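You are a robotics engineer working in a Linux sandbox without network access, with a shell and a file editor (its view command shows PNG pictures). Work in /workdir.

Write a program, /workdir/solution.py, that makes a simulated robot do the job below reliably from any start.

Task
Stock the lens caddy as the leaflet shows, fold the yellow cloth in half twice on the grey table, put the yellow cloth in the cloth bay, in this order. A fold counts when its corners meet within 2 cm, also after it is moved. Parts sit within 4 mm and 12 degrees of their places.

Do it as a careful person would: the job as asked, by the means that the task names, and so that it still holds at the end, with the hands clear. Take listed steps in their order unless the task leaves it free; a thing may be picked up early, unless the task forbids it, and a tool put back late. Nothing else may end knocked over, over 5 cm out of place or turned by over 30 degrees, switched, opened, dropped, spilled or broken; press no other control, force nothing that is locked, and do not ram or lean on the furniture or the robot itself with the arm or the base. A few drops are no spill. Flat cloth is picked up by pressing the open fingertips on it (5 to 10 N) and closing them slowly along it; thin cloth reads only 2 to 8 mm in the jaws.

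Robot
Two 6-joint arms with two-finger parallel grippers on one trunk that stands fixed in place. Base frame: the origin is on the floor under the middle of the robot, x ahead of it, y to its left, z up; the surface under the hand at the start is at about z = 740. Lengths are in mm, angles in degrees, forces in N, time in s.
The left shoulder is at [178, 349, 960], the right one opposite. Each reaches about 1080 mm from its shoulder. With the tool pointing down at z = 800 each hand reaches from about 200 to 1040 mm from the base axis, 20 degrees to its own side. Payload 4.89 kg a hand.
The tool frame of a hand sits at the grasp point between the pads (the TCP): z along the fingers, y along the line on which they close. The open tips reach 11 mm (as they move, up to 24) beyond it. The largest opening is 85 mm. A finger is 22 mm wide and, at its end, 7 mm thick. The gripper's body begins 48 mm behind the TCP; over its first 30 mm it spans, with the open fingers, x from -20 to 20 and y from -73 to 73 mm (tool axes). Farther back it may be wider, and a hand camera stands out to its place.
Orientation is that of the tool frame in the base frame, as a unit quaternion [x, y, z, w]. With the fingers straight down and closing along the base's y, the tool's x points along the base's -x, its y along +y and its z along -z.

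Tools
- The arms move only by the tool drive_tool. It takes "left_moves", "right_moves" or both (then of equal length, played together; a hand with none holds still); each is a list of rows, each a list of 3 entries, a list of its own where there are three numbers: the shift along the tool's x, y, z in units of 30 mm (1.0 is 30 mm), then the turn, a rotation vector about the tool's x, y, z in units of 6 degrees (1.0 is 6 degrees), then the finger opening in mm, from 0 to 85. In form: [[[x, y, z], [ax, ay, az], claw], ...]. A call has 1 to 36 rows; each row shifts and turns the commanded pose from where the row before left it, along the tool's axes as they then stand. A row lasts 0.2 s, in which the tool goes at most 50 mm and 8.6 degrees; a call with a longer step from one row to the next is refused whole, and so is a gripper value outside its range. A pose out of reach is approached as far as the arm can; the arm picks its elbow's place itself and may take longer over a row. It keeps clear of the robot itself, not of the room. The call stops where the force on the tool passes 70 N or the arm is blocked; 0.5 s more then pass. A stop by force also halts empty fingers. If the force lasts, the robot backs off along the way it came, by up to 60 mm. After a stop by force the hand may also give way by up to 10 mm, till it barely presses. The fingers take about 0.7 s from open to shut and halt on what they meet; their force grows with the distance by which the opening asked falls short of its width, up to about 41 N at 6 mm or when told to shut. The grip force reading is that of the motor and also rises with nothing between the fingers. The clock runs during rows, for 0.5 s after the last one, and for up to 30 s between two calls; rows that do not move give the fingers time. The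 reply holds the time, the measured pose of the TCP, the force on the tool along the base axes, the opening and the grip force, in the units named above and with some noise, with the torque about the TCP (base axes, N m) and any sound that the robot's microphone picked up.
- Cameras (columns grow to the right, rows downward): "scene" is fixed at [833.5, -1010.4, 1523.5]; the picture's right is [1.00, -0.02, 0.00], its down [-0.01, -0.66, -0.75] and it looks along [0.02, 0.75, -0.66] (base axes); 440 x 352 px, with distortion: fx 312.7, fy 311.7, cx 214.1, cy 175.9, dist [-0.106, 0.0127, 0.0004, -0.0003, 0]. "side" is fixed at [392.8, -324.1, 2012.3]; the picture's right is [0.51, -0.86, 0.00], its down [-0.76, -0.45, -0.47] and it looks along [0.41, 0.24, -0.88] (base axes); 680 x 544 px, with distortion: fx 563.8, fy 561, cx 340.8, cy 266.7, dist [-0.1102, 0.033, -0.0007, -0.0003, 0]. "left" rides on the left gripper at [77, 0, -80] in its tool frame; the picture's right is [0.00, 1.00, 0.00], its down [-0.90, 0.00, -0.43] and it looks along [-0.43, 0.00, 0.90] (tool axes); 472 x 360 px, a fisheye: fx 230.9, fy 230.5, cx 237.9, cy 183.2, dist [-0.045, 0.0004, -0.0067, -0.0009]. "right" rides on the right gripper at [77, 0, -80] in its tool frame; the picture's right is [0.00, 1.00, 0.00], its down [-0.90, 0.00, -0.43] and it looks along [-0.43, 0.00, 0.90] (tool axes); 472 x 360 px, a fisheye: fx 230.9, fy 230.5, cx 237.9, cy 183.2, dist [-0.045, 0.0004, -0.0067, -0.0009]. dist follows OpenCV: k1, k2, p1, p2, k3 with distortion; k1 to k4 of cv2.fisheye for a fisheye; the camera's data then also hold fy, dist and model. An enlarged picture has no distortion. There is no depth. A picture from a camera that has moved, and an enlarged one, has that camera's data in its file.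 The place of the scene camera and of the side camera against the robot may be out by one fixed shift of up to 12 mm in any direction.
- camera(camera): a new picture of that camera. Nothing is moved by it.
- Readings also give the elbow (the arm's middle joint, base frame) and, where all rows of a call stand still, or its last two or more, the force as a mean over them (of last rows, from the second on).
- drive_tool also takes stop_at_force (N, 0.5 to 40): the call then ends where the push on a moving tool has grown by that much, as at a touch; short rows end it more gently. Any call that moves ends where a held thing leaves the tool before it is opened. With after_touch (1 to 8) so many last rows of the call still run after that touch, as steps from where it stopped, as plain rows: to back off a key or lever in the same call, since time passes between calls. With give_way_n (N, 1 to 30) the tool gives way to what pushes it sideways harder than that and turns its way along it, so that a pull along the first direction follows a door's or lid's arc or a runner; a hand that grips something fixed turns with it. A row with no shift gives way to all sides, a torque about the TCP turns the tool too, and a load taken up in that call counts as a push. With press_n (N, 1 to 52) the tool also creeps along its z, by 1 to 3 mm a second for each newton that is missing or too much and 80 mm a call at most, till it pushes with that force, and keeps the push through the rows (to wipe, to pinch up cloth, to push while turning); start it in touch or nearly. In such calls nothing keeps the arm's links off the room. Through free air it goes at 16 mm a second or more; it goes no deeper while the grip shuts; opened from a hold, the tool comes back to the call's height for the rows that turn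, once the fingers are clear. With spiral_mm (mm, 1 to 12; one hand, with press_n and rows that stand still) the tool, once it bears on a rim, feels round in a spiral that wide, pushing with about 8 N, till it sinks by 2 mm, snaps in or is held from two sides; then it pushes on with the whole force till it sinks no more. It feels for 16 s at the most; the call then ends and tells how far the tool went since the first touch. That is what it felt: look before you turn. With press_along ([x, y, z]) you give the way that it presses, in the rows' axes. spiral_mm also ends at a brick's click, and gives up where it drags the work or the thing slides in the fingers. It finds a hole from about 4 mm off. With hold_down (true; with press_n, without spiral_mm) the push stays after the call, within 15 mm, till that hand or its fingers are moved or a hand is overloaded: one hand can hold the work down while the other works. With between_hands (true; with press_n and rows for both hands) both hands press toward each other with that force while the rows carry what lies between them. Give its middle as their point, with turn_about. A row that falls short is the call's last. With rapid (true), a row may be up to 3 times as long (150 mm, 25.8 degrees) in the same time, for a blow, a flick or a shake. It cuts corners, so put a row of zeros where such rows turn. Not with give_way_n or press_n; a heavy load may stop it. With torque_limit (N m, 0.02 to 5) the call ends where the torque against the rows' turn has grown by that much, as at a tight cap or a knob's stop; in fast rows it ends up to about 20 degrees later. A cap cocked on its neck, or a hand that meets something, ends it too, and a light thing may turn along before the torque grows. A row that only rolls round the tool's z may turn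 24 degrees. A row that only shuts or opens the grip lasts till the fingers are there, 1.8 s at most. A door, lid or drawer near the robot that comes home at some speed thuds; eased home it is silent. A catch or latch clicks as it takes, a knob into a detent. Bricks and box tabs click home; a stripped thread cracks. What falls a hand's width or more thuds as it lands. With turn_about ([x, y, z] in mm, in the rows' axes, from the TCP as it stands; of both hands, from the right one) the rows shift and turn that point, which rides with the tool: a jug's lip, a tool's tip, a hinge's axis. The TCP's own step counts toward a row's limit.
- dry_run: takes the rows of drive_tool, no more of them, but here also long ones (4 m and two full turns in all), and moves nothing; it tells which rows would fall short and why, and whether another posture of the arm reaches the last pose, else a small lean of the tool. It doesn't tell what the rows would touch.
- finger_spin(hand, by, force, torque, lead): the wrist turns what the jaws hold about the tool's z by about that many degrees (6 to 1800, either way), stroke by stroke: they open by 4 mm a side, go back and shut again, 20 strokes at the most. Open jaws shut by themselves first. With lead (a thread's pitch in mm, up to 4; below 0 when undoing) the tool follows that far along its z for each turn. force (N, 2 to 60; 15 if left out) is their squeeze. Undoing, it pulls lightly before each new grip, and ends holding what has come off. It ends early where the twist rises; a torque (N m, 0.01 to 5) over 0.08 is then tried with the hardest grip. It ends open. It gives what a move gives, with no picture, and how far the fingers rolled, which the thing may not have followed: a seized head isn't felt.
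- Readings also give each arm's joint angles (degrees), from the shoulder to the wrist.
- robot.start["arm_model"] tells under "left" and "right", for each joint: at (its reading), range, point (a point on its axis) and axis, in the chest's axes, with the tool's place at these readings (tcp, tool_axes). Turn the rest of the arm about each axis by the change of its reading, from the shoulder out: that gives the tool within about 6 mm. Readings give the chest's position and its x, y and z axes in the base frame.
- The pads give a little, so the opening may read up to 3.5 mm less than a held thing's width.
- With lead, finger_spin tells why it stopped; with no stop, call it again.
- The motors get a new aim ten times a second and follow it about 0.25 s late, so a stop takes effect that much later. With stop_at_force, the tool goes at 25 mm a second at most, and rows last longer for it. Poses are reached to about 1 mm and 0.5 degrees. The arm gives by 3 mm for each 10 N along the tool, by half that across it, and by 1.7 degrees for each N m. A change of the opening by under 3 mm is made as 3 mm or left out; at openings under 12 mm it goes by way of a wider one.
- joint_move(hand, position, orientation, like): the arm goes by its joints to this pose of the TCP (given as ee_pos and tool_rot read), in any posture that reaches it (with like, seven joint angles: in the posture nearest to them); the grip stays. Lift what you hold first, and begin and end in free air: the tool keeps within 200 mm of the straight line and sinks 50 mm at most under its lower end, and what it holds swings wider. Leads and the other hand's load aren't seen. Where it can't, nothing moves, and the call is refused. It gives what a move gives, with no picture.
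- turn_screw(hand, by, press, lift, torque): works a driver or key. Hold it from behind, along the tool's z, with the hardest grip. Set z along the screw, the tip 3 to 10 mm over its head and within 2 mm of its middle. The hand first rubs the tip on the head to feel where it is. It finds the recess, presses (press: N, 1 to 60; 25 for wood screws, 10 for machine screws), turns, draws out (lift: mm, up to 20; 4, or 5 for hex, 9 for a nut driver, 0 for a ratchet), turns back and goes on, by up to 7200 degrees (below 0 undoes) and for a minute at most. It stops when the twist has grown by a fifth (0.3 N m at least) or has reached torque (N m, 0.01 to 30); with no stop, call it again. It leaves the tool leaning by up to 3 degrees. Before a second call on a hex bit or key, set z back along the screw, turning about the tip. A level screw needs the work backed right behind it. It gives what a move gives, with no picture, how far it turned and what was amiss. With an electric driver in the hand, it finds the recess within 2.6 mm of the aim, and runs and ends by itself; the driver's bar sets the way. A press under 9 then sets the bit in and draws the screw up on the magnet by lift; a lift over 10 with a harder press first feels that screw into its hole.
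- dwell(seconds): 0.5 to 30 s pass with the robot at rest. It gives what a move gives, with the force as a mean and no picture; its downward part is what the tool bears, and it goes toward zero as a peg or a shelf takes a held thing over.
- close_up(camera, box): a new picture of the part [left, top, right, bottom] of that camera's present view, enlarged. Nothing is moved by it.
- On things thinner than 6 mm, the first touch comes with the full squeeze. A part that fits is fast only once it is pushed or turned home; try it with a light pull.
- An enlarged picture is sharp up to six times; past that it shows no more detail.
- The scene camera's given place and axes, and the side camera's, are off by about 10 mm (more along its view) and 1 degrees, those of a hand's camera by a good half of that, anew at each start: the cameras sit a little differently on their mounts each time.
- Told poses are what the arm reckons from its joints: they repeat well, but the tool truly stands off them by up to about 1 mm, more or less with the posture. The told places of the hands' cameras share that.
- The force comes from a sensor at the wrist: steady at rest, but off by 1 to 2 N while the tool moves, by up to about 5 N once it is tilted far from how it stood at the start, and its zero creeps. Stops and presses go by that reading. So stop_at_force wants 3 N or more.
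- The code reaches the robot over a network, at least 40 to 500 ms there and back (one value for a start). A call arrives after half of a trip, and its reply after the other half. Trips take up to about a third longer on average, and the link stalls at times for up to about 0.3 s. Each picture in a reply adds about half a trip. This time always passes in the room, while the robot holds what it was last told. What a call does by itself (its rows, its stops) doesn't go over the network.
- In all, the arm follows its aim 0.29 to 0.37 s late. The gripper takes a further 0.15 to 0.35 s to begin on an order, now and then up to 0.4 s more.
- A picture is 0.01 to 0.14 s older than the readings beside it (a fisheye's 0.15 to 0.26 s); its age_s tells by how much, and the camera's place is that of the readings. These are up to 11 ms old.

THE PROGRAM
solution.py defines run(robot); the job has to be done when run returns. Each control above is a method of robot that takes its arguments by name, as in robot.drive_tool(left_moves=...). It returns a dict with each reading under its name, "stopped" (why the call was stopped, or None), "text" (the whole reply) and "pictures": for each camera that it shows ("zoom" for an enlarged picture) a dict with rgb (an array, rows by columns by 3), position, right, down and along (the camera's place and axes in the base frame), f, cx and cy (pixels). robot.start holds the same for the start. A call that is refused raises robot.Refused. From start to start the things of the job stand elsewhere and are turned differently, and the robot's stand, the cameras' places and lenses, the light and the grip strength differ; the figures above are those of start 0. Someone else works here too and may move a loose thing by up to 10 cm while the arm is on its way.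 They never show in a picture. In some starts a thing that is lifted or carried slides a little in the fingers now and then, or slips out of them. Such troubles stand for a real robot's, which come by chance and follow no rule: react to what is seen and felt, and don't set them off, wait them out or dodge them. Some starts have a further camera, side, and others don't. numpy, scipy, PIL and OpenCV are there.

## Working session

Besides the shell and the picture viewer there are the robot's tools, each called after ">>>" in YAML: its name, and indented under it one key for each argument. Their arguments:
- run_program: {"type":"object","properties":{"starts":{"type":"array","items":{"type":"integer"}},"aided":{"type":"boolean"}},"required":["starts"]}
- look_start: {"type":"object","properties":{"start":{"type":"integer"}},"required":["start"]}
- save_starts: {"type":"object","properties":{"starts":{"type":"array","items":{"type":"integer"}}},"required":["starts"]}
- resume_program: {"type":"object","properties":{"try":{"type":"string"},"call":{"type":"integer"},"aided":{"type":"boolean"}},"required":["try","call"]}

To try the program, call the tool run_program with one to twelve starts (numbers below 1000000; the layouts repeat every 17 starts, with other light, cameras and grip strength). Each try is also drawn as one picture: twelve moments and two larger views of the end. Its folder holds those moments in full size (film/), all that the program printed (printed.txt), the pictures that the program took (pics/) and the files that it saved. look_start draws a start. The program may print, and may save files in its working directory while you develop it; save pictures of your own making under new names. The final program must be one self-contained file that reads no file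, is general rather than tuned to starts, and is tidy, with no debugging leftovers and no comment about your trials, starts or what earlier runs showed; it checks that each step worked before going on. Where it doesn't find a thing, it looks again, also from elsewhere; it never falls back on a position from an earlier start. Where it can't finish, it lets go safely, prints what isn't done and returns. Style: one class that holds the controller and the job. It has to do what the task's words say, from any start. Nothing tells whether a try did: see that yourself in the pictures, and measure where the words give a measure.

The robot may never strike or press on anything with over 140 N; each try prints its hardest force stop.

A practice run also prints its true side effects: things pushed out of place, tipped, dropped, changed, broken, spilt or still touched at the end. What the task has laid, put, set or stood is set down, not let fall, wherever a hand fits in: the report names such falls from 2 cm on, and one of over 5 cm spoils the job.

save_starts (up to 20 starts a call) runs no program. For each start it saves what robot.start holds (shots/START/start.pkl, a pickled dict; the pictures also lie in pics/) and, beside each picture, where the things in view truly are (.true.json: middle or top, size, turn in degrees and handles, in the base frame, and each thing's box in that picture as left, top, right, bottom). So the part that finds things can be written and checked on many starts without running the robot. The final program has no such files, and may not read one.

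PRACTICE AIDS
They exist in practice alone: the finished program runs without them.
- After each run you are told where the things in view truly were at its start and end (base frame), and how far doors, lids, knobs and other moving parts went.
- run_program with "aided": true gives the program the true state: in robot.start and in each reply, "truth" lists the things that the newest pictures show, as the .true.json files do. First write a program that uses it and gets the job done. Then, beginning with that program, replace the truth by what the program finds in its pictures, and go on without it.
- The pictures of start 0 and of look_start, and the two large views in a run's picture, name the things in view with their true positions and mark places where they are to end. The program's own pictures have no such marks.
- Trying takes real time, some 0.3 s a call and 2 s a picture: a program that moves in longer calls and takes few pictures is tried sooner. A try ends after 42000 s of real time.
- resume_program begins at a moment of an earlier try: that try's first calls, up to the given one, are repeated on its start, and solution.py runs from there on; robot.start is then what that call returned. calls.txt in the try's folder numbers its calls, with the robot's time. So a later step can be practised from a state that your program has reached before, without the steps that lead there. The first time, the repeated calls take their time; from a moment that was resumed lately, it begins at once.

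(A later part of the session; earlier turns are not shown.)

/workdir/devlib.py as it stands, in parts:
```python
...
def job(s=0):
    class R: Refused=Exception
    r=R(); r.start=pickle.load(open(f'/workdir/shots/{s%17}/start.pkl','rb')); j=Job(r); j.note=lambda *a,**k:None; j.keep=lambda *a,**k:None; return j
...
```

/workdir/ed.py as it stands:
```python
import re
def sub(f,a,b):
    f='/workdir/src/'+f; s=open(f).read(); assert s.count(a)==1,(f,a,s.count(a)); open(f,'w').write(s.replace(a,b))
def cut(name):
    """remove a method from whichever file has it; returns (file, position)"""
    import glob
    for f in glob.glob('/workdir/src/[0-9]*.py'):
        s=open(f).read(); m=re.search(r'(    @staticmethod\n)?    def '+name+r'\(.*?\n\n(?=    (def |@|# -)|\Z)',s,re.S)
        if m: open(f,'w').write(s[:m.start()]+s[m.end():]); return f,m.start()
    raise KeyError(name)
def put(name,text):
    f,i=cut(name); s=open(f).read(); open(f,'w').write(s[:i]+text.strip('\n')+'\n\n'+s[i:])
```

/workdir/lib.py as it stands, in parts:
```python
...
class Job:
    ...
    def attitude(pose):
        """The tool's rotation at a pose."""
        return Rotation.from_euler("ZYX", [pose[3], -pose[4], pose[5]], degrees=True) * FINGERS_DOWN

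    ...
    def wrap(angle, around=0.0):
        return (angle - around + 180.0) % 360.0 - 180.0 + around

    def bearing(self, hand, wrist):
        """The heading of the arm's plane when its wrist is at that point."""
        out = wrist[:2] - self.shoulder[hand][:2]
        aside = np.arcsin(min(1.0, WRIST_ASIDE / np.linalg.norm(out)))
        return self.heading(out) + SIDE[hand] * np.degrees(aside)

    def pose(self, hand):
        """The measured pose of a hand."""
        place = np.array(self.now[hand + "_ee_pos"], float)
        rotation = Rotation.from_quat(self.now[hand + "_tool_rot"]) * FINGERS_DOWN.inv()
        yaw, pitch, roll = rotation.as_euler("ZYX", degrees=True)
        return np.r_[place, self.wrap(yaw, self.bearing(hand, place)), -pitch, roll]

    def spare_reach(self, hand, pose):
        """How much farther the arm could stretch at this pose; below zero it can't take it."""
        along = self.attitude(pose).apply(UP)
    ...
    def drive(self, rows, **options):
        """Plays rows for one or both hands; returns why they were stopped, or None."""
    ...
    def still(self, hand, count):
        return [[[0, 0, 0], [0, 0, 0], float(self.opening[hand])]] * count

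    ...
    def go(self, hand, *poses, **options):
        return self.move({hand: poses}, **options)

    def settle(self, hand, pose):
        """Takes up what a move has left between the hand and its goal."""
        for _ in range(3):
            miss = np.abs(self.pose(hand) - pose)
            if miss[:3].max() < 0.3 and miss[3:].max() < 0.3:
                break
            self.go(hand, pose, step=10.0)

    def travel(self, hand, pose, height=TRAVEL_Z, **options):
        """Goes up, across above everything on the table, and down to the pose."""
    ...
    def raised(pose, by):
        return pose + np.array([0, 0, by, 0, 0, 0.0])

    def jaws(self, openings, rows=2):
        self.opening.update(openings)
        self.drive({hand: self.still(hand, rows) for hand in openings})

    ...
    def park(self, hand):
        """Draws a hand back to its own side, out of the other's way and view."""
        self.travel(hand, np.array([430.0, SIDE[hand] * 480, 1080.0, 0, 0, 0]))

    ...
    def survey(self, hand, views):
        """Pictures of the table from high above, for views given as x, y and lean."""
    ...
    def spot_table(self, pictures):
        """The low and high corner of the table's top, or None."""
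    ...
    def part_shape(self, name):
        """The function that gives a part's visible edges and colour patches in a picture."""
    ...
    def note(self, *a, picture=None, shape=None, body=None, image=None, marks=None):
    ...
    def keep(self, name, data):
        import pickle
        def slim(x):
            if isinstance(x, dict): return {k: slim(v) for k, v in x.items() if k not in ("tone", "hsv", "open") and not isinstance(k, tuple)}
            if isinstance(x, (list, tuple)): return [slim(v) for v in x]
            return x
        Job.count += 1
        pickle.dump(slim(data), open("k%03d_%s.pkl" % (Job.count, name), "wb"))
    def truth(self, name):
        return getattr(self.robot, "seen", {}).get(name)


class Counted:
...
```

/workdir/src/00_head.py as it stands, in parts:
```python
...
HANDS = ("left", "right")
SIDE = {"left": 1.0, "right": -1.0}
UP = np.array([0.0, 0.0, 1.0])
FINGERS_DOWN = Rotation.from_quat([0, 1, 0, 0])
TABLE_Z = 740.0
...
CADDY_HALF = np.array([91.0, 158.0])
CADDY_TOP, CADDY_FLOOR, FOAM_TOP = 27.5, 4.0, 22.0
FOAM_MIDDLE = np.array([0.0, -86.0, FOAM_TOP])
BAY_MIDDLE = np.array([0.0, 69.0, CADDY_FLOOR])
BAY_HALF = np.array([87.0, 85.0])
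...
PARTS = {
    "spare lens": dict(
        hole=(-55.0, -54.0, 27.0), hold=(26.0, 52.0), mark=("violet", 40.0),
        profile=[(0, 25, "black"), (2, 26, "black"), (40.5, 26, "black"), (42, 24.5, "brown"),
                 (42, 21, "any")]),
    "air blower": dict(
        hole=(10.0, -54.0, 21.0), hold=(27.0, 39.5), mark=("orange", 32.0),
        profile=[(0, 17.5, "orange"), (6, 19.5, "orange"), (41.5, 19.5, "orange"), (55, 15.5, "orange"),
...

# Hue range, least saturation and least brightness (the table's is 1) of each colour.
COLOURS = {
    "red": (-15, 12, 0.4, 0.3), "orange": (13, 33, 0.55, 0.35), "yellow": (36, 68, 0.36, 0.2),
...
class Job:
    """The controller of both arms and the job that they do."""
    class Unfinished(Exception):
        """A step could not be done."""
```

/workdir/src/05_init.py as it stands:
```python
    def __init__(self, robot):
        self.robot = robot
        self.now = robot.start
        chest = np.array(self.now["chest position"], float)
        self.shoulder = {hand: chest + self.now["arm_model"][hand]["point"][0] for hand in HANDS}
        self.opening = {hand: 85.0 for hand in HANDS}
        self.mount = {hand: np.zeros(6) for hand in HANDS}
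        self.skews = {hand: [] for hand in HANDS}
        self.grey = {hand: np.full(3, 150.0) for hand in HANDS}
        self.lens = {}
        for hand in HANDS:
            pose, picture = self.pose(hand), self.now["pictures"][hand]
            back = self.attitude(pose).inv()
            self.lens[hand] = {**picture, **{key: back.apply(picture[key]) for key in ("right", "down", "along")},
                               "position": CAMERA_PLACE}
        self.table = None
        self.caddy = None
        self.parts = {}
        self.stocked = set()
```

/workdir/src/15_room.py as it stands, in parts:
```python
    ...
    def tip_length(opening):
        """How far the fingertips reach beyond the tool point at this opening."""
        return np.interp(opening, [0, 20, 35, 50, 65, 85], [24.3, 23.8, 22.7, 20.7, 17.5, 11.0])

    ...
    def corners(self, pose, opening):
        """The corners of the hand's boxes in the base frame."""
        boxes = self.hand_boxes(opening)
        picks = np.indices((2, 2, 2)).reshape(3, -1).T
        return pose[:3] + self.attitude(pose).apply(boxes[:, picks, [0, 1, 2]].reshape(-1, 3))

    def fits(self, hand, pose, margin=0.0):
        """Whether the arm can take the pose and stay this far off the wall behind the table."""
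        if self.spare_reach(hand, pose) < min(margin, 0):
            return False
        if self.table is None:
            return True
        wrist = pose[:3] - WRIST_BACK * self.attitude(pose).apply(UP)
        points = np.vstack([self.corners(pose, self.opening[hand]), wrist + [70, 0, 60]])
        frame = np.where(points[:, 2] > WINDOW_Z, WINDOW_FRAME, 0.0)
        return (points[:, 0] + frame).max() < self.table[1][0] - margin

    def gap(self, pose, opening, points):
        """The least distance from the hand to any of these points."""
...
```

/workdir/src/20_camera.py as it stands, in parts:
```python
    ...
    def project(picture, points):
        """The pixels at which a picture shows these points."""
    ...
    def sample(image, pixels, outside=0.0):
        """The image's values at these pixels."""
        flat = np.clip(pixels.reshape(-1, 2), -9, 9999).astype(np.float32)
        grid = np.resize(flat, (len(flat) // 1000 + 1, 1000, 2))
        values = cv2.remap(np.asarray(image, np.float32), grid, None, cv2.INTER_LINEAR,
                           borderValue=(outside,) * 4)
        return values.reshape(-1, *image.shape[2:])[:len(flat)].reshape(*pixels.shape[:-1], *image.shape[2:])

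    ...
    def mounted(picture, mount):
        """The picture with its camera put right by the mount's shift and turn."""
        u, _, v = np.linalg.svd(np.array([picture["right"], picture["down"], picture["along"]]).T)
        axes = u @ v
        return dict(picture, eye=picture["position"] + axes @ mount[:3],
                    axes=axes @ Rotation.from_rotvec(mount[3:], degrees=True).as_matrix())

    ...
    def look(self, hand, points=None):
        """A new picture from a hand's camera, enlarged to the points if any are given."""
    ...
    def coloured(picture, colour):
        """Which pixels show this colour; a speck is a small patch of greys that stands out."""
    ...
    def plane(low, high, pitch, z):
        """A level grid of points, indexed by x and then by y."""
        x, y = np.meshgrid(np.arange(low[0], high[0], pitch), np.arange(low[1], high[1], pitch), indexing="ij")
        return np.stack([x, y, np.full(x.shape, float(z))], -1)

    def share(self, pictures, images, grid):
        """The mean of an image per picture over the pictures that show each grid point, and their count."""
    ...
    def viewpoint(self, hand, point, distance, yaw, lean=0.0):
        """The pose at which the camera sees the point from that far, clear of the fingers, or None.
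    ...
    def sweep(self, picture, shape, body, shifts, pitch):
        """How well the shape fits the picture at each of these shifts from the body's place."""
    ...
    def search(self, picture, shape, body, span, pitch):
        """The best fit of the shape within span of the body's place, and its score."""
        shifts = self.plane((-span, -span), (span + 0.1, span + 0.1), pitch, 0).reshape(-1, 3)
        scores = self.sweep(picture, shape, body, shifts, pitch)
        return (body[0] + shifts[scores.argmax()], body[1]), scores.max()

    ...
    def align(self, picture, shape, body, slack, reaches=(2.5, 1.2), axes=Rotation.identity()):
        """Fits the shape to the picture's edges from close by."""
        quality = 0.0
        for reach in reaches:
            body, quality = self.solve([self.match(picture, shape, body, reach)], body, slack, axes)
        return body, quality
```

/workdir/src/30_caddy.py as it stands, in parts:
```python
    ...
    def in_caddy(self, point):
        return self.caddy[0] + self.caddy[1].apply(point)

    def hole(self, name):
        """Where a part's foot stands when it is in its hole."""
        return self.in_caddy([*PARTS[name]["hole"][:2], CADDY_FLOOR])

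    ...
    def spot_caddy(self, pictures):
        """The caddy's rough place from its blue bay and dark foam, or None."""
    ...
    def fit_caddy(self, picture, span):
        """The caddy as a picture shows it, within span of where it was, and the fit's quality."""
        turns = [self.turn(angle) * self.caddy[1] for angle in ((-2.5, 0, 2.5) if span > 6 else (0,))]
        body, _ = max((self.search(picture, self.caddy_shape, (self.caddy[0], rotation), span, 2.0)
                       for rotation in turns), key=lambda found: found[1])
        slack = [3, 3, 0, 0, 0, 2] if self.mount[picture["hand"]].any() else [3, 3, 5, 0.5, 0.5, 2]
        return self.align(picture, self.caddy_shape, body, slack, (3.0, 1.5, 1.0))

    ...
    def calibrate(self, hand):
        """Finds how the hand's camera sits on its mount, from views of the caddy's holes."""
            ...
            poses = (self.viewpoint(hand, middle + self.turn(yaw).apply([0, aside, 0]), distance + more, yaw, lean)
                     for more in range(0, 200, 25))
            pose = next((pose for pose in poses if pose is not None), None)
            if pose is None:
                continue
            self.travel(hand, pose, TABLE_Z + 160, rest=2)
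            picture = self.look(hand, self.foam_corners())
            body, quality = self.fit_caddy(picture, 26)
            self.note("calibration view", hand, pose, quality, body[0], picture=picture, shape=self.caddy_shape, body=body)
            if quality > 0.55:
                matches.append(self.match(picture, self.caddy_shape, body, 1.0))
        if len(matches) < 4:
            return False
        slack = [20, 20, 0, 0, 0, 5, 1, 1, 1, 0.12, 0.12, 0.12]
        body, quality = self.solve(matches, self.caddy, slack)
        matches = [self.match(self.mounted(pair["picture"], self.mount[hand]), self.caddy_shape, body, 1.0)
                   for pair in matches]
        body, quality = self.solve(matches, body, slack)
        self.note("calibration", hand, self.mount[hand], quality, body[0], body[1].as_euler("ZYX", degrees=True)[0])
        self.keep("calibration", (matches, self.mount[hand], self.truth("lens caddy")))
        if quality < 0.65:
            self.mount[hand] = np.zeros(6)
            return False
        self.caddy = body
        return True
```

```bash
cd /workdir && python3 - <<'E'
from ed import *
sub('00_head.py','hold=(27.0, 39.5)','hold=(32.0, 39.5)')
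put('pose','''
    def pose(self, hand):
        """The measured pose of a hand."""
        return self.pose_of(hand, self.now[hand + "_ee_pos"], Rotation.from_quat(self.now[hand + "_tool_rot"]))

    def pose_of(self, hand, place, rotation):
        yaw, pitch, roll = (rotation * FINGERS_DOWN.inv()).as_euler("ZYX", degrees=True)
        return np.r_[place, self.wrap(yaw, self.bearing(hand, np.asarray(place, float))), -pitch, roll]
''')
open('src/45_spot.py','w').write('''    def surface(self, name, body):
        """Points all over a part."""
        heights, radii = np.array([point[:2] for point in PARTS[name]["profile"]], float).T
        angle = np.linspace(0, 2 * np.pi, 16, endpoint=False)
        ring = np.stack([np.cos(angle), np.sin(angle), 0 * angle], -1)
        points = [np.interp(z, heights, radii) * ring + z * UP for z in np.linspace(0, heights[-1], 13)]
        return body[0] + body[1].apply(np.concatenate(points))

    def without(self, picture, names):
        """The picture with these parts marked as hiding what lies behind them."""
        clear = picture["open"].copy()
        for name in names:
            pixels = np.clip(self.project(picture, self.surface(name, self.parts[name])), -3000, 3000)
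            hull = cv2.convexHull(pixels.astype(np.int32))
            cv2.fillConvexPoly(clear, hull, 0.0)
            cv2.polylines(clear, [hull], True, 0.0, 3)
        return dict(picture, open=clear)

    def shows(self, picture, points):
        """Whether the points are in view, not far off and not behind the fingers."""
        points = np.atleast_2d(points)
        near = np.linalg.norm(points - picture["eye"], axis=-1) < 620
        return np.mean(near & (self.sample(picture["open"], self.project(picture, points)) > 0.99)) > 0.8

    def spot_part(self, name, pictures):
        """The places at which these pictures seem to show a part upright, the likeliest first."""
        colour, height = PARTS[name]["mark"]
        grid = self.plane(self.table[0], self.table[1], 4.0, TABLE_Z + height)
        hint = self.share(pictures, [self.coloured(picture, colour) for picture in pictures], grid)[0]
        hint = ndimage.gaussian_filter(hint, 1.5) - 0.7 * ndimage.gaussian_filter(hint, 9.0)
        for other, body in self.parts.items():
            hint[np.linalg.norm(grid[..., :2] - body[0][:2], axis=-1) < PARTS[other]["hole"][2] + 8] = 0
        peaks = (hint == ndimage.maximum_filter(hint, 7)) & (hint > 0.1)
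        shifts = self.plane((-12, -12), (13, 13), 3.0, 0).reshape(-1, 3)
        shape, found = self.part_shape(name), []
        for place in grid[peaks][np.argsort(-hint[peaks])[:25 if colour == "speck" else 6]]:
            body = np.r_[place[:2], self.ground(place)], Rotation.identity()
            views = [picture for picture in pictures if self.shows(picture, place)]
            if views:
                scores = sum(self.sweep(picture, shape, body, shifts, 3.0) for picture in views) / (len(views) + 0.5)
                found.append((scores.max(), (body[0] + shifts[scores.argmax()], body[1])))
        self.note("spot", name, [(round(s, 2), b[0].round().tolist()) for s, b in sorted(found, key=lambda entry: -entry[0])[:3]])
        return [(score, body) for score, body in sorted(found, key=lambda entry: -entry[0]) if score > 0.2]

    def ground(self, place):
        """The height of what a thing at this place would stand on."""
        local = self.caddy[1].inv().apply(np.r_[place[:2], TABLE_Z] - self.caddy[0])
        if (np.abs(local[:2]) > CADDY_HALF).any():
            return TABLE_Z
        sunk = any(np.hypot(*(local[:2] - part["hole"][:2])) < part["hole"][2] / 2 for part in PARTS.values())
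        return TABLE_Z + (CADDY_FLOOR if sunk or local[1] > BAY_MIDDLE[1] - BAY_HALF[1] else FOAM_TOP)

    def fit_part(self, name, picture, body, span):
        """An upright part as a picture shows it within span of a place, or None."""
        shape = self.part_shape(name)
        nearer = [other for other, (place, _) in self.parts.items() if other != name
                  and np.linalg.norm(place - picture["eye"]) < np.linalg.norm(body[0] - picture["eye"])]
        picture = self.without(picture, nearer)
        body, score = self.search(picture, shape, body, span, 2.0)
        body, quality = self.align(picture, shape, body, [2, 2, 0, 0, 0, 0])
        self.note("fit", name, score, quality, body[0], picture=picture, shape=shape, body=body)
        return body if score > 0.27 and quality > 0.55 else None

    def inspect(self, name, body, span):
        """Looks closely, from one side after another, for a part near a place."""
        middle = body[0] + 30 * UP
        for turn in (0, 60, -60):
            poses = (self.viewpoint(WORKER, middle, distance, self.bearing(WORKER, middle) + turn, 25)
                     for distance in range(250, 400, 25))
            pose = next((pose for pose in poses if pose is not None), None)
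            if pose is not None:
                self.travel(WORKER, pose, rest=2)
                found = self.fit_part(name, self.look(WORKER, self.around(name, body, span)), body, span)
                if found:
                    return found
        return None

    def around(self, name, body, span):
        """Points that bound a part wherever it is within span."""
        return (self.surface(name, body)[::4, None] + (span + 6) * np.vstack([np.eye(3), -np.eye(3)])).reshape(-1, 3)

    def overview(self):
        """Pictures of the end of the table that the caddy and the parts are on."""
        (front, _), (back, left) = self.table
        near, far = [[(x, left - y, lean) for y in (110, 370, 630)] for x, lean in ((front + 110, 0), (back - 150, 10))]
        return self.survey(WORKER, near + far[::-1])

    def find_caddy(self, pictures):
        """Finds the caddy anew, and with it the parts that it holds."""
        body = self.spot_caddy(pictures)
        if body is None:
            return False
        self.caddy = body
        if not self.mount[WORKER].any():
            return self.calibrate(WORKER)
        for turn in (0, 70, -70):
            middle = self.in_caddy(FOAM_MIDDLE)
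            pose = self.viewpoint(WORKER, middle, 330, self.bearing(WORKER, middle) + turn)
            if pose is not None:
                self.travel(WORKER, pose, rest=2)
                if self.follow_caddy(self.look(WORKER), 16):
                    return True
        return False

    def follow_caddy(self, picture, span):
        """Brings the caddy's place up to date from a picture; tells whether the picture showed it."""
        body, quality = self.fit_caddy(self.without(picture, self.parts), span)
        self.note("caddy", quality, body[0], body[1].as_euler("ZYX", degrees=True)[0], picture=self.without(picture, self.parts), shape=self.caddy_shape, body=body)
        if quality < 0.55:
            return False
        self.caddy = body
        self.parts.update({name: (self.hole(name), Rotation.identity()) for name in self.stocked})
        return True

    def find_things(self):
        """Finds the caddy and every part anew."""
        self.parts = {}
        for _ in range(3):
            pictures = self.overview()
            if self.find_caddy(pictures):
                break
        else:
            raise self.Unfinished("the caddy was not found")
        pictures = [self.mounted(picture, self.mount[WORKER]) for picture in pictures]
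        for name in sorted(PARTS, key=lambda name: PARTS[name]["mark"][0] == "speck"):
            if name in self.stocked:
                continue
            for score, body in self.spot_part(name, pictures)[:4]:
                found = body if score > 0.36 else self.inspect(name, body, 12)
                if found:
                    self.parts[name] = found
                    break

''')
open('src/50_stock.py','w').write('''    # ------------------------------------------------------- stocking the caddy

    def obstacles(self, name):
        """Points on the caddy and on every part but this one."""
        top = self.plane(-CADDY_HALF, CADDY_HALF + 1, 7.0, CADDY_TOP).reshape(-1, 3)
        wall = (CADDY_HALF - np.abs(top[:, :2])).min(1) < 5
        foam = top[top[:, 1] < BAY_MIDDLE[1] - BAY_HALF[1]] - (CADDY_TOP - FOAM_TOP) * UP
        parts = [self.surface(other, body) for other, body in self.parts.items() if other != name]
        return np.vstack([self.in_caddy(top[wall]), self.in_caddy(foam), *parts])

    def grasp(self, name, foot, yaw, pitch):
        """The pose that has an upright part at this place between the pads."""
        height, width = PARTS[name]["hold"]
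        pose = np.array([0, 0, 0, yaw, pitch, 0], float)
        lean = np.radians(abs(pitch))
        pinch = foot + (height + 10 * np.cos(lean) + 11 * np.sin(lean)) * UP
        pose[:3] = pinch - self.attitude(pose).apply((self.tip_length(width) - 10) * UP)
        return pose

    def best_grasp(self, name, foot, pitch, opening):
        """The grasp with the most room round the hand on its way down, and that room."""
        points = self.obstacles(name)
        points = points[np.linalg.norm(points[:, :2] - foot[:2], axis=1) < 200]
        best = -1.0, None
        for turn in range(-140, 141, 10):
            pose = self.grasp(name, foot, self.bearing(WORKER, foot) + turn, pitch)
            way = [self.raised(pose, by) for by in (0, 15, 35, 60, 125)]
            if all(self.fits(WORKER, passed, 0, opening) for passed in way):
                room = min(12.0, *(self.gap(passed, opening, points) for passed in way[:4])) - abs(turn) / 100
                best = max(best, (room, pose), key=lambda entry: entry[0])
        return best

    def plan(self, name):
        """The pose and opening with which to pick a part so that it can also be set into its hole."""
        width, plans = PARTS[name]["hold"][1], []
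        for pitch in (0, 10, -10, 20, -20, 30, 40):
            put = self.best_grasp(name, self.hole(name), pitch, width + RELEASE)[0]
            for spare in (18, 9):
                room, pose = self.best_grasp(name, self.parts[name][0], pitch, width + spare)
                if pose is not None and put > 0:
                    plans.append((min(room, put + 2, spare / 2) - abs(pitch) / 10, pose, width + spare))
            if plans and max(plan[0] for plan in plans) > 5:
                break
        self.note("plan", name, max(plans, key=lambda plan: plan[0], default=None))
        return max(plans, key=lambda plan: plan[0])[1:] if plans else None

    def unmoved(self, picture):
        """Whether the loose parts in this picture still stand where they were seen."""
        for name, body in self.parts.items():
            if name not in self.stocked and self.shows(self.without(picture, set(self.parts) - {name}), self.surface(name, body)):
                score = self.search(picture, self.part_shape(name), body, 8, 2.0)[1]
                self.note("unmoved", name, score)
                if score < 0.2:
                    return False
        return True

    def pick(self, name):
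        """Takes a part up; tells whether it is in the hand."""
        found = self.inspect(name, self.parts[name], 14)
        if found is None or not self.unmoved(self.look(WORKER)):
            return False
        self.parts[name] = found
        plan = self.plan(name)
        if plan is None:
            return False
        pose, self.opening[WORKER] = plan
        height, width = PARTS[name]["hold"]
        clear = max(PARTS[other]["profile"][-1][0] for other in PARTS) + 18
        if self.travel(WORKER, self.raised(pose, clear - height), pose[2] + clear, rest=2):
            return False
        for rise in (PARTS[name]["profile"][-1][0] + 8 - height, 0):
            found = self.fit_part(name, self.look(WORKER, self.around(name, self.parts[name], 8)), self.parts[name], 8)
            if found is None:
                self.go(WORKER, self.raised(pose, clear))
                return False
            self.parts[name] = found
            pose = self.grasp(name, found[0], *pose[3:5])
            over = np.r_[pose[:2], self.pose(WORKER)[2], pose[3:]]
            if self.go(WORKER, over, self.raised(pose, rise), step=5.0, rest=2, stop_at_force=6):
                self.go(WORKER, self.raised(pose, clear))
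                return False
        self.settle(WORKER, pose)
        self.jaws({WORKER: width - SQUEEZE}, 5)
        self.note("grip", name, self.width(WORKER), self.now[WORKER + "_grip_force"], self.now[WORKER + "_force"])
        if not self.holds(name):
            self.let_go(name)
            return False
        here = self.pose(WORKER)
        back = self.attitude(here).inv()
        self.in_hand = back.apply(found[0] - here[:3]) * [1, 0, 1], back
        self.go(WORKER, self.raised(here, clear), step=25.0)
        return self.holds(name)

    def holds(self, name):
        width = PARTS[name]["hold"][1]
        return width - SQUEEZE + 0.8 < self.width(WORKER) < width + 4

    def let_go(self, name):
        """Opens the fingers a little and draws them straight up."""
        self.jaws({WORKER: max(PARTS[name]["hold"][1], self.width(WORKER)) + RELEASE}, 4)
        here = self.pose(WORKER)
        self.go(WORKER, self.raised(here, max(0.0, TABLE_Z + 150 - here[2])), step=25.0)

    def carried(self, name):
        """The held part as it stands in the room now."""
        pose = self.pose(WORKER)
        rotation = self.attitude(pose)
        self.parts[name] = pose[:3] + rotation.apply(self.in_hand[0]), rotation * self.in_hand[1]
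        return self.parts[name]

    def fit_held(self, name, picture):
        """Sees how the part sits in the fingers; tells whether it is there."""
        pose, shape = self.pose(WORKER), self.part_shape(name)
        rotation = self.attitude(pose)
        slack = [2, 0.5, 2, 0.7, 3, 0]
        body, quality = self.align(picture, shape, self.carried(name), slack, (2.0, 1.0), rotation)
        if quality < 0.8:
            shifts = rotation.apply(self.plane((-9, -9), (10, 25), 2.0, 0).reshape(-1, 3)[:, [0, 2, 1]])
            pinch, (foot, upright) = pose[:3] + rotation.apply(12 * UP), self.carried(name)
            for tilt in range(-30, 31, 5):
                swing = Rotation.from_rotvec(rotation.apply([0, tilt, 0]), degrees=True)
                trial = pinch + swing.apply(foot - pinch), swing * upright
                trial = trial[0] + shifts[self.sweep(picture, shape, trial, shifts, 2.0).argmax()], trial[1]
                trial, better = self.align(picture, shape, trial, slack, (2.0, 1.0), rotation)
                if better > quality + 0.03:
                    body, quality = trial, better
        self.note("held", name, quality, rotation.inv().apply(body[0] - self.carried(name)[0]), body[1].apply(UP) * 57.3, self.width(WORKER), picture=picture, shape=shape, body=body)
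        if quality < 0.55:
            return False
        self.in_hand = rotation.inv().apply(body[0] - pose[:3]), rotation.inv() * body[1]
        self.carried(name)
        return True

    def upright_at(self, foot, yaw):
        """The pose, at about this yaw, that holds the part in the hand upright with its foot there."""
        axis = self.in_hand[1].apply(UP)
        pitch = np.degrees(np.arctan2(-axis[0], -axis[2]))
        pose = np.array([0, 0, 0, yaw, pitch, np.degrees(np.arcsin(axis[1]))])
        pose[:3] = foot - self.attitude(pose).apply(self.in_hand[0])
        return pose

    def insert(self, name):
        """Sets the held part into its hole; tells whether it went home."""
        clear = max(part["profile"][-1][0] for part in PARTS.values()) + 14
        for rise in (clear, FOAM_TOP + 6, FOAM_TOP + 3):
            if rise == clear:
                pitch = self.upright_at(self.hole(name), 0)[4]
                grasp = self.best_grasp(name, self.hole(name), pitch, PARTS[name]["hold"][1] + RELEASE)[1]
                if grasp is None:
                    return False
            pose = self.upright_at(self.hole(name) + rise * UP, grasp[3])
            over = np.r_[pose[:2], self.pose(WORKER)[2], pose[3:]]
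            if rise == clear:
                stopped = self.travel(WORKER, pose, pose[2], step=30.0, rest=2)
            else:
                stopped = self.go(WORKER, over, pose, step=5.0, rest=2, stop_at_force=6)
            if stopped or not self.holds(name):
                return False
            both = np.vstack([self.around(name, self.carried(name), 5), self.around(name, (self.hole(name), self.caddy[1]), 30)])
            picture = self.look(WORKER, None if rise == clear else both)
            if not self.fit_held(name, picture) or not self.follow_caddy(picture, 12 if rise == clear else 4):
                return False
        home = self.upright_at(self.hole(name), grasp[3])
        self.settle(WORKER, self.raised(home, FOAM_TOP))
        self.go(WORKER, self.raised(home, -3), step=2.0, stop_at_force=5)
        self.note("insert", name, self.pose(WORKER) - home, self.now[WORKER + "_force"], self.now["stopped"])
        if self.pose(WORKER)[2] > home[2] + 5:
            down = self.attitude(home).inv().apply(-UP).tolist()
            self.drive({WORKER: self.still(WORKER, 4)}, press_n=9, spiral_mm=4, press_along=down)
            self.note("spiral", self.pose(WORKER) - home, self.now["text"][:300])
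        return self.pose(WORKER)[2] < home[2] + 5

    def stock(self, name):
        """Puts one part into its hole; tells whether it sits there."""
        for attempt in range(4):
            if attempt or name not in self.parts:
                self.find_things()
            if name not in self.parts or not self.pick(name):
                continue
            if self.insert(name):
                self.let_go(name)
                self.stocked.add(name)
                self.parts[name] = self.hole(name), Rotation.identity()
                return True
            self.note("FAILED insert", name, self.width(WORKER), self.now["stopped"], picture=self.look(WORKER))
            raise self.Unfinished(name)
        return False

''')
sub('15_room.py','def fits(self, hand, pose, margin=0.0):','def fits(self, hand, pose, margin=0.0, opening=None):')
sub('15_room.py','self.corners(pose, self.opening[hand]), wrist','self.corners(pose, opening or self.opening[hand]), wrist')
sub('00_head.py','''SIDE = {''','''WORKER = "left"
SIDE = {''')
sub('00_head.py','''
# Hue range''','''# How far the jaws shut past a part's width to hold it, and open past it to let it go.
SQUEEZE, RELEASE = 4.5, 8.0

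# Hue range''')
sub('05_init.py','''        self.stocked = set()
''','''        self.stocked = set()
        self.in_hand = None
''')
sub('30_caddy.py','''        self.keep("calibration", (matches, self.mount[hand], self.truth("lens caddy")))
''','')
sub('30_caddy.py','''            self.note("calibration view", hand, pose, quality, body[0], picture=picture, shape=self.caddy_shape, body=body)
''','')
sub('30_caddy.py','''        slack = [3, 3, 0, 0, 0, 2] if''','''        slack = [3, 3, 0, 0, 0, 2 if span > 6 else 0.2] if''')
E
cat > ex.py <<'E'
def run(robot):
    j = Job(Counted(robot))
    try:
        pics = j.survey('right', [(560,-400,0),(820,-330,26)])
        j.park('right')
        pics += j.survey('left', [(560,30,0),(560,330,0),(840,330,26),(840,30,26)])
        j.table=j.spot_table(pics); j.note('table',j.table)
        j.find_things()
        for n in PARTS:
            j.note('RESULT',n,j.stock(n))
        j.park('left')
    except Job.Unfinished as e:
        j.note('UNFINISHED',e)
E
./build.sh ex.py; python3 - <<'E'
import sys; sys.path.insert(0,'/workdir')
from devlib import *
j=job(0)
for pitch in (0,20):
  for tilt in ((0,0),(5,0),(0,5)):
    pose=j.grasp('wipes tin',np.array([800,100,740.]),30,pitch); R=j.attitude(pose)
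    j.in_hand=R.inv().apply(np.array([800,100,740.])-pose[:3]),Rotation.from_euler('xy',tilt,degrees=True)*R.inv()
    p=j.upright_at(np.array([800,100,740.]),30); print(pose,p,(j.attitude(p)*j.in_hand[1]).apply(UP))
E
```

```text
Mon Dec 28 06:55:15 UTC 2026
[800.   100.   796.99  30.     0.     0.  ] [800.   100.   796.99  30.    -0.     0.  ] [0. 0. 1.]
[800.   100.   796.99  30.     0.     0.  ] [802.48  95.7  796.78  30.    -0.     5.  ] [ 0. -0.  1.]
[800.   100.   796.99  30.     0.     0.  ] [795.7   97.52 796.78  30.     5.     0.  ] [ 0. -0.  1.]
[796.15  97.78 799.37  30.    20.     0.  ] [796.15  97.78 799.37  30.    20.     0.  ] [0. 0. 1.]
[796.15  97.78 799.37  30.    20.     0.  ] [798.49  93.71 799.18  30.    20.07   4.7 ] [-0.  0.  1.]
[796.15  97.78 799.37  30.    20.     0.  ] [791.68  95.2  798.76  30.    25.     0.  ] [-0. -0.  1.]
```

>>> run_program:
  starts: [0,3,5,7]
  aided: true

```text
start 0: the program ran to its end; ended at 225 s after 127 calls; force stops 0; side effects: none; picture: runs/008_start0/film.png
truly, at the start (base frame, mm): lens caddy middle [888.0, 132.0, 754.0], turned -106.0 degrees; spare lens middle [679.0, 311.0, 761.0], turned 109.0 degrees; air blower middle [642.0, 235.0, 789.0], turned 8.0 degrees; wipes tin middle [851.0, 449.0, 768.0], turned 130.0 degrees; lens fluid bottle middle [952.0, 482.0, 780.0], turned 16.0 degrees; swab tube middle [1010.0, 310.0, 778.0], turned 74.0 degrees; lens brush middle [784.0, 340.0, 778.0], turned 14.0 degrees; inspection torch middle [857.0, 318.0, 777.0], turned 77.0 degrees; yellow cloth middle [820.0, -127.0, 756.0], its own corners [[799.0, -12.0, 742.0], [812.0, -98.0, 741.0], [911.0, -201.0, 741.0], [759.0, -139.0, 741.0]], 26% lying open; grey table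 top [849.0, -55.0, 740.0], turned -90.0 degrees; cloth bay top [955.0, 113.0, 744.0], turned -106.0 degrees
truly, at the end (base frame, mm): lens caddy middle [888.0, 132.0, 754.0], turned -106.0 degrees; spare lens middle [850.0, 198.0, 765.0], turned 156.0 degrees; air blower middle [642.0, 235.0, 789.0], turned 4.0 degrees; wipes tin middle [851.0, 449.0, 768.0], turned 130.0 degrees; lens fluid bottle middle [952.0, 482.0, 780.0], turned 16.0 degrees; swab tube middle [1010.0, 310.0, 778.0], turned 74.0 degrees; lens brush middle [784.0, 340.0, 778.0], turned 14.0 degrees; inspection torch middle [857.0, 318.0, 777.0], turned 77.0 degrees; yellow cloth middle [820.0, -127.0, 756.0], its own corners [[799.0, -12.0, 742.0], [812.0, -98.0, 741.0], [911.0, -201.0, 741.0], [759.0, -139.0, 741.0]], 26% lying open; grey table top [849.0, -55.0, 740.0], turned -90.0 degrees; cloth bay top [955.0, 113.0, 744.0], turned -106.0 degrees

start 3: the program ran to its end; ended at 344 s after 211 calls; force stops 0; side effects: none; picture: runs/008_start3/film.png
truly, at the start (base frame, mm): lens caddy middle [835.0, 209.0, 754.0], turned 176.0 degrees; spare lens middle [625.0, 73.0, 761.0], turned -116.0 degrees; air blower middle [813.0, 422.0, 789.0], turned 110.0 degrees; wipes tin middle [602.0, 405.0, 768.0], turned 57.0 degrees; lens fluid bottle middle [791.0, 492.0, 780.0], turned 76.0 degrees; swab tube middle [879.0, 474.0, 778.0], turned 68.0 degrees; lens brush middle [743.0, 431.0, 778.0], turned 92.0 degrees; inspection torch middle [681.0, 417.0, 777.0], turned 58.0 degrees; yellow cloth middle [739.0, -146.0, 756.0], its own corners [[701.0, -50.0, 741.0], [745.0, -137.0, 741.0], [813.0, -233.0, 741.0], [791.0, -96.0, 741.0]], 30% lying open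; grey table top [799.0, -55.0, 740.0], turned -90.0 degrees; cloth bay top [830.0, 140.0, 744.0], turned 176.0 degrees
truly, at the end (base frame, mm): lens caddy middle [835.0, 209.0, 754.0], turned 176.0 degrees; spare lens middle [892.0, 259.0, 765.0], turned -99.0 degrees; air blower middle [829.0, 263.0, 793.0], turned 129.0 degrees; wipes tin middle [774.0, 266.0, 772.0], turned 43.0 degrees; lens fluid bottle middle [906.0, 328.0, 784.0], turned 53.0 degrees; swab tube middle [858.0, 331.0, 782.0], turned 59.0 degrees; lens brush middle [815.0, 334.0, 782.0], turned 63.0 degrees; inspection torch middle [775.0, 337.0, 781.0], turned 50.0 degrees; yellow cloth middle [739.0, -146.0, 756.0], its own corners [[701.0, -50.0, 741.0], [745.0, -137.0, 741.0], [813.0, -233.0, 741.0], [791.0, -96.0, 741.0]], 30% lying open; grey table top [799.0, -55.0, 740.0], turned -90.0 degrees; cloth bay top [830.0, 140.0, 744.0], turned 176.0 degrees

start 5: the program ran to its end; ended at 277 s after 155 calls; force stops 0; side effects: care swabs is still touched; picture: runs/008_start5/film.png
truly, at the start (base frame, mm): lens caddy middle [845.0, 166.0, 754.0], turned -86.0 degrees; spare lens middle [634.0, -50.0, 761.0], turned 116.0 degrees; air blower middle [633.0, 121.0, 789.0], turned -175.0 degrees; wipes tin middle [638.0, 196.0, 768.0], turned -128.0 degrees; lens fluid bottle middle [604.0, 288.0, 780.0], turned 99.0 degrees; swab tube middle [777.0, 333.0, 778.0], turned -30.0 degrees; lens brush middle [624.0, 51.0, 778.0], turned 107.0 degrees; inspection torch middle [713.0, -22.0, 777.0], turned 21.0 degrees; yellow cloth middle [736.0, -210.0, 754.0], its own corners [[701.0, -98.0, 742.0], [749.0, -161.0, 741.0], [813.0, -267.0, 741.0],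 [758.0, -213.0, 749.0]], 24% lying open; grey table top [799.0, -155.0, 740.0], turned -90.0 degrees; cloth bay top [914.0, 170.0, 744.0], turned -86.0 degrees; leaflet middle [943.0, -525.0, 873.0], turned -90.0 degrees
truly, at the end (base frame, mm): lens caddy middle [845.0, 166.0, 754.0], turned -86.0 degrees; spare lens middle [787.0, 217.0, 765.0], turned 79.0 degrees; air blower middle [803.0, 142.0, 797.0], turned -175.0 degrees; wipes tin middle [796.0, 97.0, 772.0], turned -174.0 degrees; lens fluid bottle middle [717.0, 222.0, 784.0], turned 14.0 degrees; swab tube middle [723.0, 171.0, 800.0], turned -83.0 degrees; lens brush middle [624.0, 51.0, 778.0], turned 107.0 degrees; inspection torch middle [713.0, -22.0, 777.0], turned 21.0 degrees; yellow cloth middle [736.0, -210.0, 754.0], its own corners [[701.0, -98.0, 742.0], [749.0, -161.0, 741.0], [813.0, -267.0, 741.0], [758.0, -213.0, 749.0]], 24% lying open; grey table top [799.0, -155.0, 740.0], turned -90.0 degrees; cloth bay top [914.0, 170.0, 744.0], turned -86.0 degrees

start 7: the program ran to its end; ended at 390 s after 207 calls; force stops 0; side effects: care torch is still touched; picture: runs/008_start7/film.png
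truly, at the start (base frame, mm): lens caddy middle [692.0, 111.0, 754.0], turned -92.0 degrees; spare lens middle [551.0, -91.0, 761.0], turned 45.0 degrees; air blower middle [458.0, 265.0, 789.0], turned -65.0 degrees; wipes tin middle [638.0, 314.0, 768.0], turned 55.0 degrees; lens fluid bottle middle [461.0, 137.0, 780.0], turned -122.0 degrees; swab tube middle [527.0, 275.0, 778.0], turned -165.0 degrees; lens brush middle [764.0, 288.0, 778.0], turned -108.0 degrees; inspection torch middle [660.0, -79.0, 777.0], turned -178.0 degrees; yellow cloth middle [564.0, -240.0, 756.0], its own corners [[543.0, -126.0, 741.0], [549.0, -217.0, 741.0], [615.0, -322.0, 741.0], [656.0, -252.0, 741.0]], 29% lying open; grey table top [649.0, -205.0, 740.0], turned -90.0 degrees; cloth bay top [761.0, 109.0, 744.0], turned -92.0 degrees
truly, at the end (base frame, mm): lens caddy middle [692.0, 111.0, 754.0], turned -92.0 degrees; spare lens middle [639.0, 168.0, 765.0], turned 8.0 degrees; air blower middle [637.0, 102.0, 793.0], turned -110.0 degrees; wipes tin middle [635.0, 47.0, 772.0], turned -10.0 degrees; lens fluid bottle middle [569.0, 177.0, 784.0], turned 167.0 degrees; swab tube middle [569.0, 129.0, 782.0], turned 140.0 degrees; lens brush middle [566.0, 87.0, 782.0], turned -39.0 degrees; inspection torch middle [565.0, 47.0, 893.0], turned 138.0 degrees; yellow cloth middle [564.0, -240.0, 756.0], its own corners [[543.0, -126.0, 741.0], [549.0, -217.0, 741.0], [615.0, -322.0, 741.0], [656.0, -252.0, 741.0]], 29% lying open; grey table top [649.0, -205.0, 740.0], turned -90.0 degrees; cloth bay top [761.0, 109.0, 744.0], turned -92.0 degrees; leaflet middle [793.0, -575.0, 873.0], turned -90.0 degrees
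```

```bash
cd /workdir && for s in 0 3 5 7; do echo == $s; grep -E "plan|grip|held|insert|spiral|RESULT|FAILED|UNFIN" runs/008_start$s/log.txt | cut -c14-170 | sed 's/np.float64//g; s/array//g; s/  */ /g' | tail -n $([ $s = 3 ] && echo 45 || echo 14); done; tail -22 runs/008_start0/log.txt | cut -c1-150
```

```text
== 0
c44 plan spare lens (9.0, ([678.1500986 , 310.6210521 , 786.27333333, 2.2911894 ,
c66 plan spare lens (9.0, ([739.91768708, 327.83886871, 786.27333333, 3.54333255,
c75 grip spare lens 51.20 19.80 [0.3, 0.1, 0.0]
c93 plan spare lens (9.0, ([741.0088254 , 330.94742334, 786.27333333, 3.80142277,
c102 grip spare lens 50.70 19.90 [0.0, -0.4, -0.2]
c105 n012 held spare lens 0.95 [-0.6,0.1,0.0] [-0.4,-1.2,57.3] 50.70
c107 n014 held spare lens 1.00 [0.1,-0.3,0.0] [-0.2,0.5,57.3] 50.70
c109 n016 held spare lens 0.99 [0.0,0.0,-0.1] [-0.2,-0.0,57.3] 50.70
c113 insert spare lens [-0.3,-0.2,0.1,0.4,0.2,-0.2] [-0.2, -0.3, 0.7] stopped in row 13 (left hand): the force on the tool changed by as much as was asked; 
c115 RESULT spare lens True
c118 plan air blower (9.0, ([641.79064061, 234.33236295, 794.1 , -5.02533833,
c124 grip air blower 37.70 14.90 [0.5, 0.1, -0.1]
c127 n021 FAILED insert air blower 34.10 None
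c127 UNFINISHED air blower
== 3
c62 n009 held spare lens 0.96 [0.1,0.2,-0.2] [0.0,-0.2,57.3] 51.60
c66 insert spare lens [-0.2,-0.4,0.6,0.3,-0.1,-0.2] [-0.6, 0.4, 0.7] stopped in row 13 (left hand): the force on the tool changed by as much as was asked; t
c68 RESULT spare lens True
c71 plan air blower (9.0, ([813.88527146, 423.15880301, 794.1 , -19.51872022,
c80 grip air blower 36.80 5.50 [0.1, 0.8, 0.8]
c83 n014 held air blower 0.88 [-2.4,0.2,7.7] [6.2,-0.1,57.0] 36.80
c85 n016 held air blower 0.89 [0.7,0.3,-3.4] [-1.3,-0.3,57.3] 36.80
c87 n018 held air blower 0.84 [0.9,0.1,-1.7] [-1.1,0.2,57.3] 36.80
c89 insert air blower [1.0,-0.2,-1.2,-0.1,-0.1,0.0] [1.0, 0.7, 3.7] None
c91 RESULT air blower True
c94 plan wipes tin (9.0, ([602.80024576, 405.26129874, 796.99333333, 12.73630072,
c103 grip wipes tin 30.80 22.40 [-0.4, 0.7, -0.7]
c106 n023 held wipes tin 0.96 [0.1,0.1,-0.3] [0.1,0.6,57.3] 30.80
c108 n025 held wipes tin 0.98 [-0.1,0.4,-0.7] [-0.3,-0.4,57.3] 30.80
c110 n027 held wipes tin 0.98 [-0.3,-0.0,0.7] [0.1,-0.1,57.3] 30.80
c114 insert wipes tin [0.2,-0.5,0.3,0.2,-0.1,0.1] [-0.4, 0.0, 0.8] stopped in row 13 (left hand): the force on the tool changed by as much as was asked; the
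c116 RESULT wipes tin True
c119 plan lens fluid bottle (9.0, ([791.74415444, 492.39978066, 792.92 , 16.15487199,
c128 grip lens fluid bottle 31.20 16.10 [0.2, -0.1, 0.3]
c131 n032 held lens fluid bottle 0.98 [0.2,0.5,-0.3] [0.0,0.1,57.3] 31.20
c133 n034 held lens fluid bottle 1.00 [-0.1,0.2,-0.7] [-0.2,-0.0,57.3] 31.20
c135 n036 held lens fluid bottle 1.00 [-0.0,0.1,0.2] [-0.1,-0.0,57.3] 31.20
c139 insert lens fluid bottle [0.1,-0.4,0.9,0.1,0.0,-0.1] [0.0, 0.2, 0.8] stopped in row 13 (left hand): the force on the tool changed by as much as was ask
c141 RESULT lens fluid bottle True
c144 plan swab tube (9.0, ([880.08706345, 474.84358538, 813.36 , 13.21220026,
c153 grip swab tube 25.20 17.20 [0.0, 0.2, -0.4]
c156 n041 held swab tube 0.94 [2.5,0.2,-1.2] [-1.2,-0.4,57.3] 25.20
c158 n043 held swab tube 1.00 [-1.4,0.3,2.5] [0.6,0.1,57.3] 25.20
c160 n045 held swab tube 0.96 [-0.1,0.1,-0.5] [-0.6,0.3,57.3] 25.20
c164 insert swab tube [-0.0,-0.2,3.0,-0.2,0.3,0.1] [0.7, 0.4, 1.0] stopped in row 13 (left hand): the force on the tool changed by as much as was asked; the
c166 RESULT swab tube True
c169 plan lens brush (9.0, ([743.56217446, 431.26737826, 791.85 , 12.25142233,
c175 grip lens brush 17.60 21.90 [0.2, 0.5, -0.3]
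c178 n050 held lens brush 1.00 [0.4,0.3,-0.4] [-0.1,0.1,57.3] 17.60
c180 n052 held lens brush 1.00 [0.0,0.4,-0.9] [-0.3,0.2,57.3] 17.60
c182 n054 held lens brush 1.00 [0.3,-0.2,-0.1] [-0.2,-0.2,57.3] 17.60
c186 insert lens brush [-0.5,0.6,1.4,-0.0,0.2,0.2] [-0.3, 0.2, 0.7] stopped in row 13 (left hand): the force on the tool changed by as much as was asked; th
c188 RESULT lens brush True
c191 plan inspection torch (9.0, ([681.86187741, 417.92506045, 807.875 , 12.25656284,
c197 grip inspection torch 16.80 24.00 [0.0, 0.0, -0.4]
c200 n059 held inspection torch 1.00 [-0.0,-0.1,1.3] [-0.5,0.5,57.3] 16.80
c202 n061 held inspection torch 1.00 [0.5,0.3,-2.3] [1.6,0.4,57.3] 16.80
c204 n063 held inspection torch 0.97 [0.5,-0.0,-0.4] [0.7,0.0,57.3] 16.80
c208 insert inspection torch [0.6,-0.4,1.8,0.2,-0.3,0.0] [1.0, 0.2, 0.5] stopped in row 13 (left hand): the force on the tool changed by as much as was aske
c210 RESULT inspection torch True
== 5
c115 insert wipes tin [0.5,-0.6,0.7,-0.1,0.2,0.2] [-0.5, 0.1, 0.4] stopped in row 13 (left hand): the force on the tool changed by as much as was asked; the
c117 RESULT wipes tin True
c120 plan lens fluid bottle (9.0, ([6.05106817e+02, 2.87547521e+02, 7.92920000e+02, 1.52197202e-01,
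c129 grip lens fluid bottle 30.70 15.20 [-0.1, -0.4, -0.2]
c132 n031 held lens fluid bottle 0.98 [0.6,-0.4,-0.7] [-0.1,0.2,57.3] 30.70
c134 n033 held lens fluid bottle 1.00 [-0.3,0.1,-0.4] [0.4,-0.1,57.3] 30.70
c136 n035 held lens fluid bottle 1.00 [-0.2,-0.0,0.3] [-0.1,0.3,57.3] 30.70
c138 insert lens fluid bottle [-0.2,-0.3,0.9,0.4,-0.2,0.1] [0.4, -0.5, 0.2] stopped in row 13 (left hand): the force on the tool changed by as much as was a
c140 RESULT lens fluid bottle True
c143 plan swab tube (9.0, ([777.41855915, 333.53555774, 813.36 , 3.80643451,
c150 grip swab tube 25.30 18.10 [0.6, -0.1, 0.4]
c153 n040 held swab tube 0.91 [5.0,-1.0,-0.1] [3.0,-2.4,57.2] 25.30
c155 n042 FAILED insert swab tube 25.30 stopped in row 20 (left hand): the force on the tool changed by as much as was asked; the commanded pose now lies on 
c155 UNFINISHED swab tube
== 7
c177 grip lens brush 18.00 20.10 [0.3, -0.7, 0.5]
c180 n050 held lens brush 1.00 [1.6,0.1,-3.4] [-1.0,-0.9,57.3] 18.00
c182 n052 held lens brush 1.00 [-0.0,0.2,0.4] [-0.4,0.6,57.3] 18.00
c184 n054 held lens brush 1.00 [-0.1,0.0,0.4] [0.6,-0.1,57.3] 18.00
c188 insert lens brush [0.6,0.3,20.5,0.2,-0.2,-0.4] [0.1, -0.4, 0.8] stopped in row 4 (left hand): the force on the tool changed by as much as was asked; th
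c189 spiral [-1.7,-0.4,2.6,0.2,-0.1,-0.5] time_s: 358.2
width: 18.0
ce: 19.8
c191 RESULT lens brush True
c194 plan inspection torch (9.0, ([661.31818554, -78.94111473, 807.875 , -29.81201569,
c203 grip inspection torch 16.80 19.80 [-0.3, -1.0, 0.1]
c206 n059 held inspection torch 1.00 [-1.3,0.1,3.2] [0.7,-0.7,57.3] 16.80
c207 n061 FAILED insert inspection torch 16.80 None
c207 UNFINISHED inspection torch
  312  171.3 c97 n011 fit spare lens 0.75 0.93 [741.3,331.0,740.0]
  327  179.8 c102  grip spare lens 50.70 19.90 [0.0, -0.4, -0.2]
  341  184.8 c105 n012 held spare lens 0.95 [-0.6,0.1,0.0] [-0.4,-1.2,57.3] 50.70
  341  184.8 c105 n013 caddy 0.89 [887.7,130.8,740.0] -105.63
  354  190.1 c107 n014 held spare lens 1.00 [0.1,-0.3,0.0] [-0.2,0.5,57.3] 50.70
  354  190.1 c107 n015 caddy 1.00 [887.7,131.2,740.0] -105.70
  360  192.2 c109 n016 held spare lens 0.99 [0.0,0.0,-0.1] [-0.2,-0.0,57.3] 50.70
  360  192.2 c109 n017 caddy 1.00 [887.7,131.4,740.0] -105.68
  375  199.4 c113  insert spare lens [-0.3,-0.2,0.1,0.4,0.2,-0.2] [-0.2, -0.3, 0.7] stopped in row 13 (left hand): the force on the tool changed by as
  382  203.2 c115  RESULT spare lens True
  389  207.1 c117 n018 fit air blower 0.82 0.96 [641.8,234.3,740.0]
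  391  207.1 c118  unmoved air blower 0.83
  391  207.1 c118  unmoved swab tube 0.63
  391  207.1 c118  unmoved lens brush 0.60
  391  207.1 c118  unmoved wipes tin 0.60
  391  207.1 c118  plan air blower (9.0, array([641.79064061, 234.33236295, 794.1       ,  -5.02533833,
         0.        ,   0.        ]), 57.5)
  397  210.6 c120 n019 fit air blower 0.79 1.00 [642.3,234.6,740.0]
  401  212.9 c122 n020 fit air blower 0.81 1.00 [642.3,234.6,740.0]
  416  220.0 c124  grip air blower 37.70 14.90 [0.5, 0.1, -0.1]
  426  224.9 c127 n021 FAILED insert air blower 34.10 None
  426  224.9 c127  UNFINISHED air blower
```

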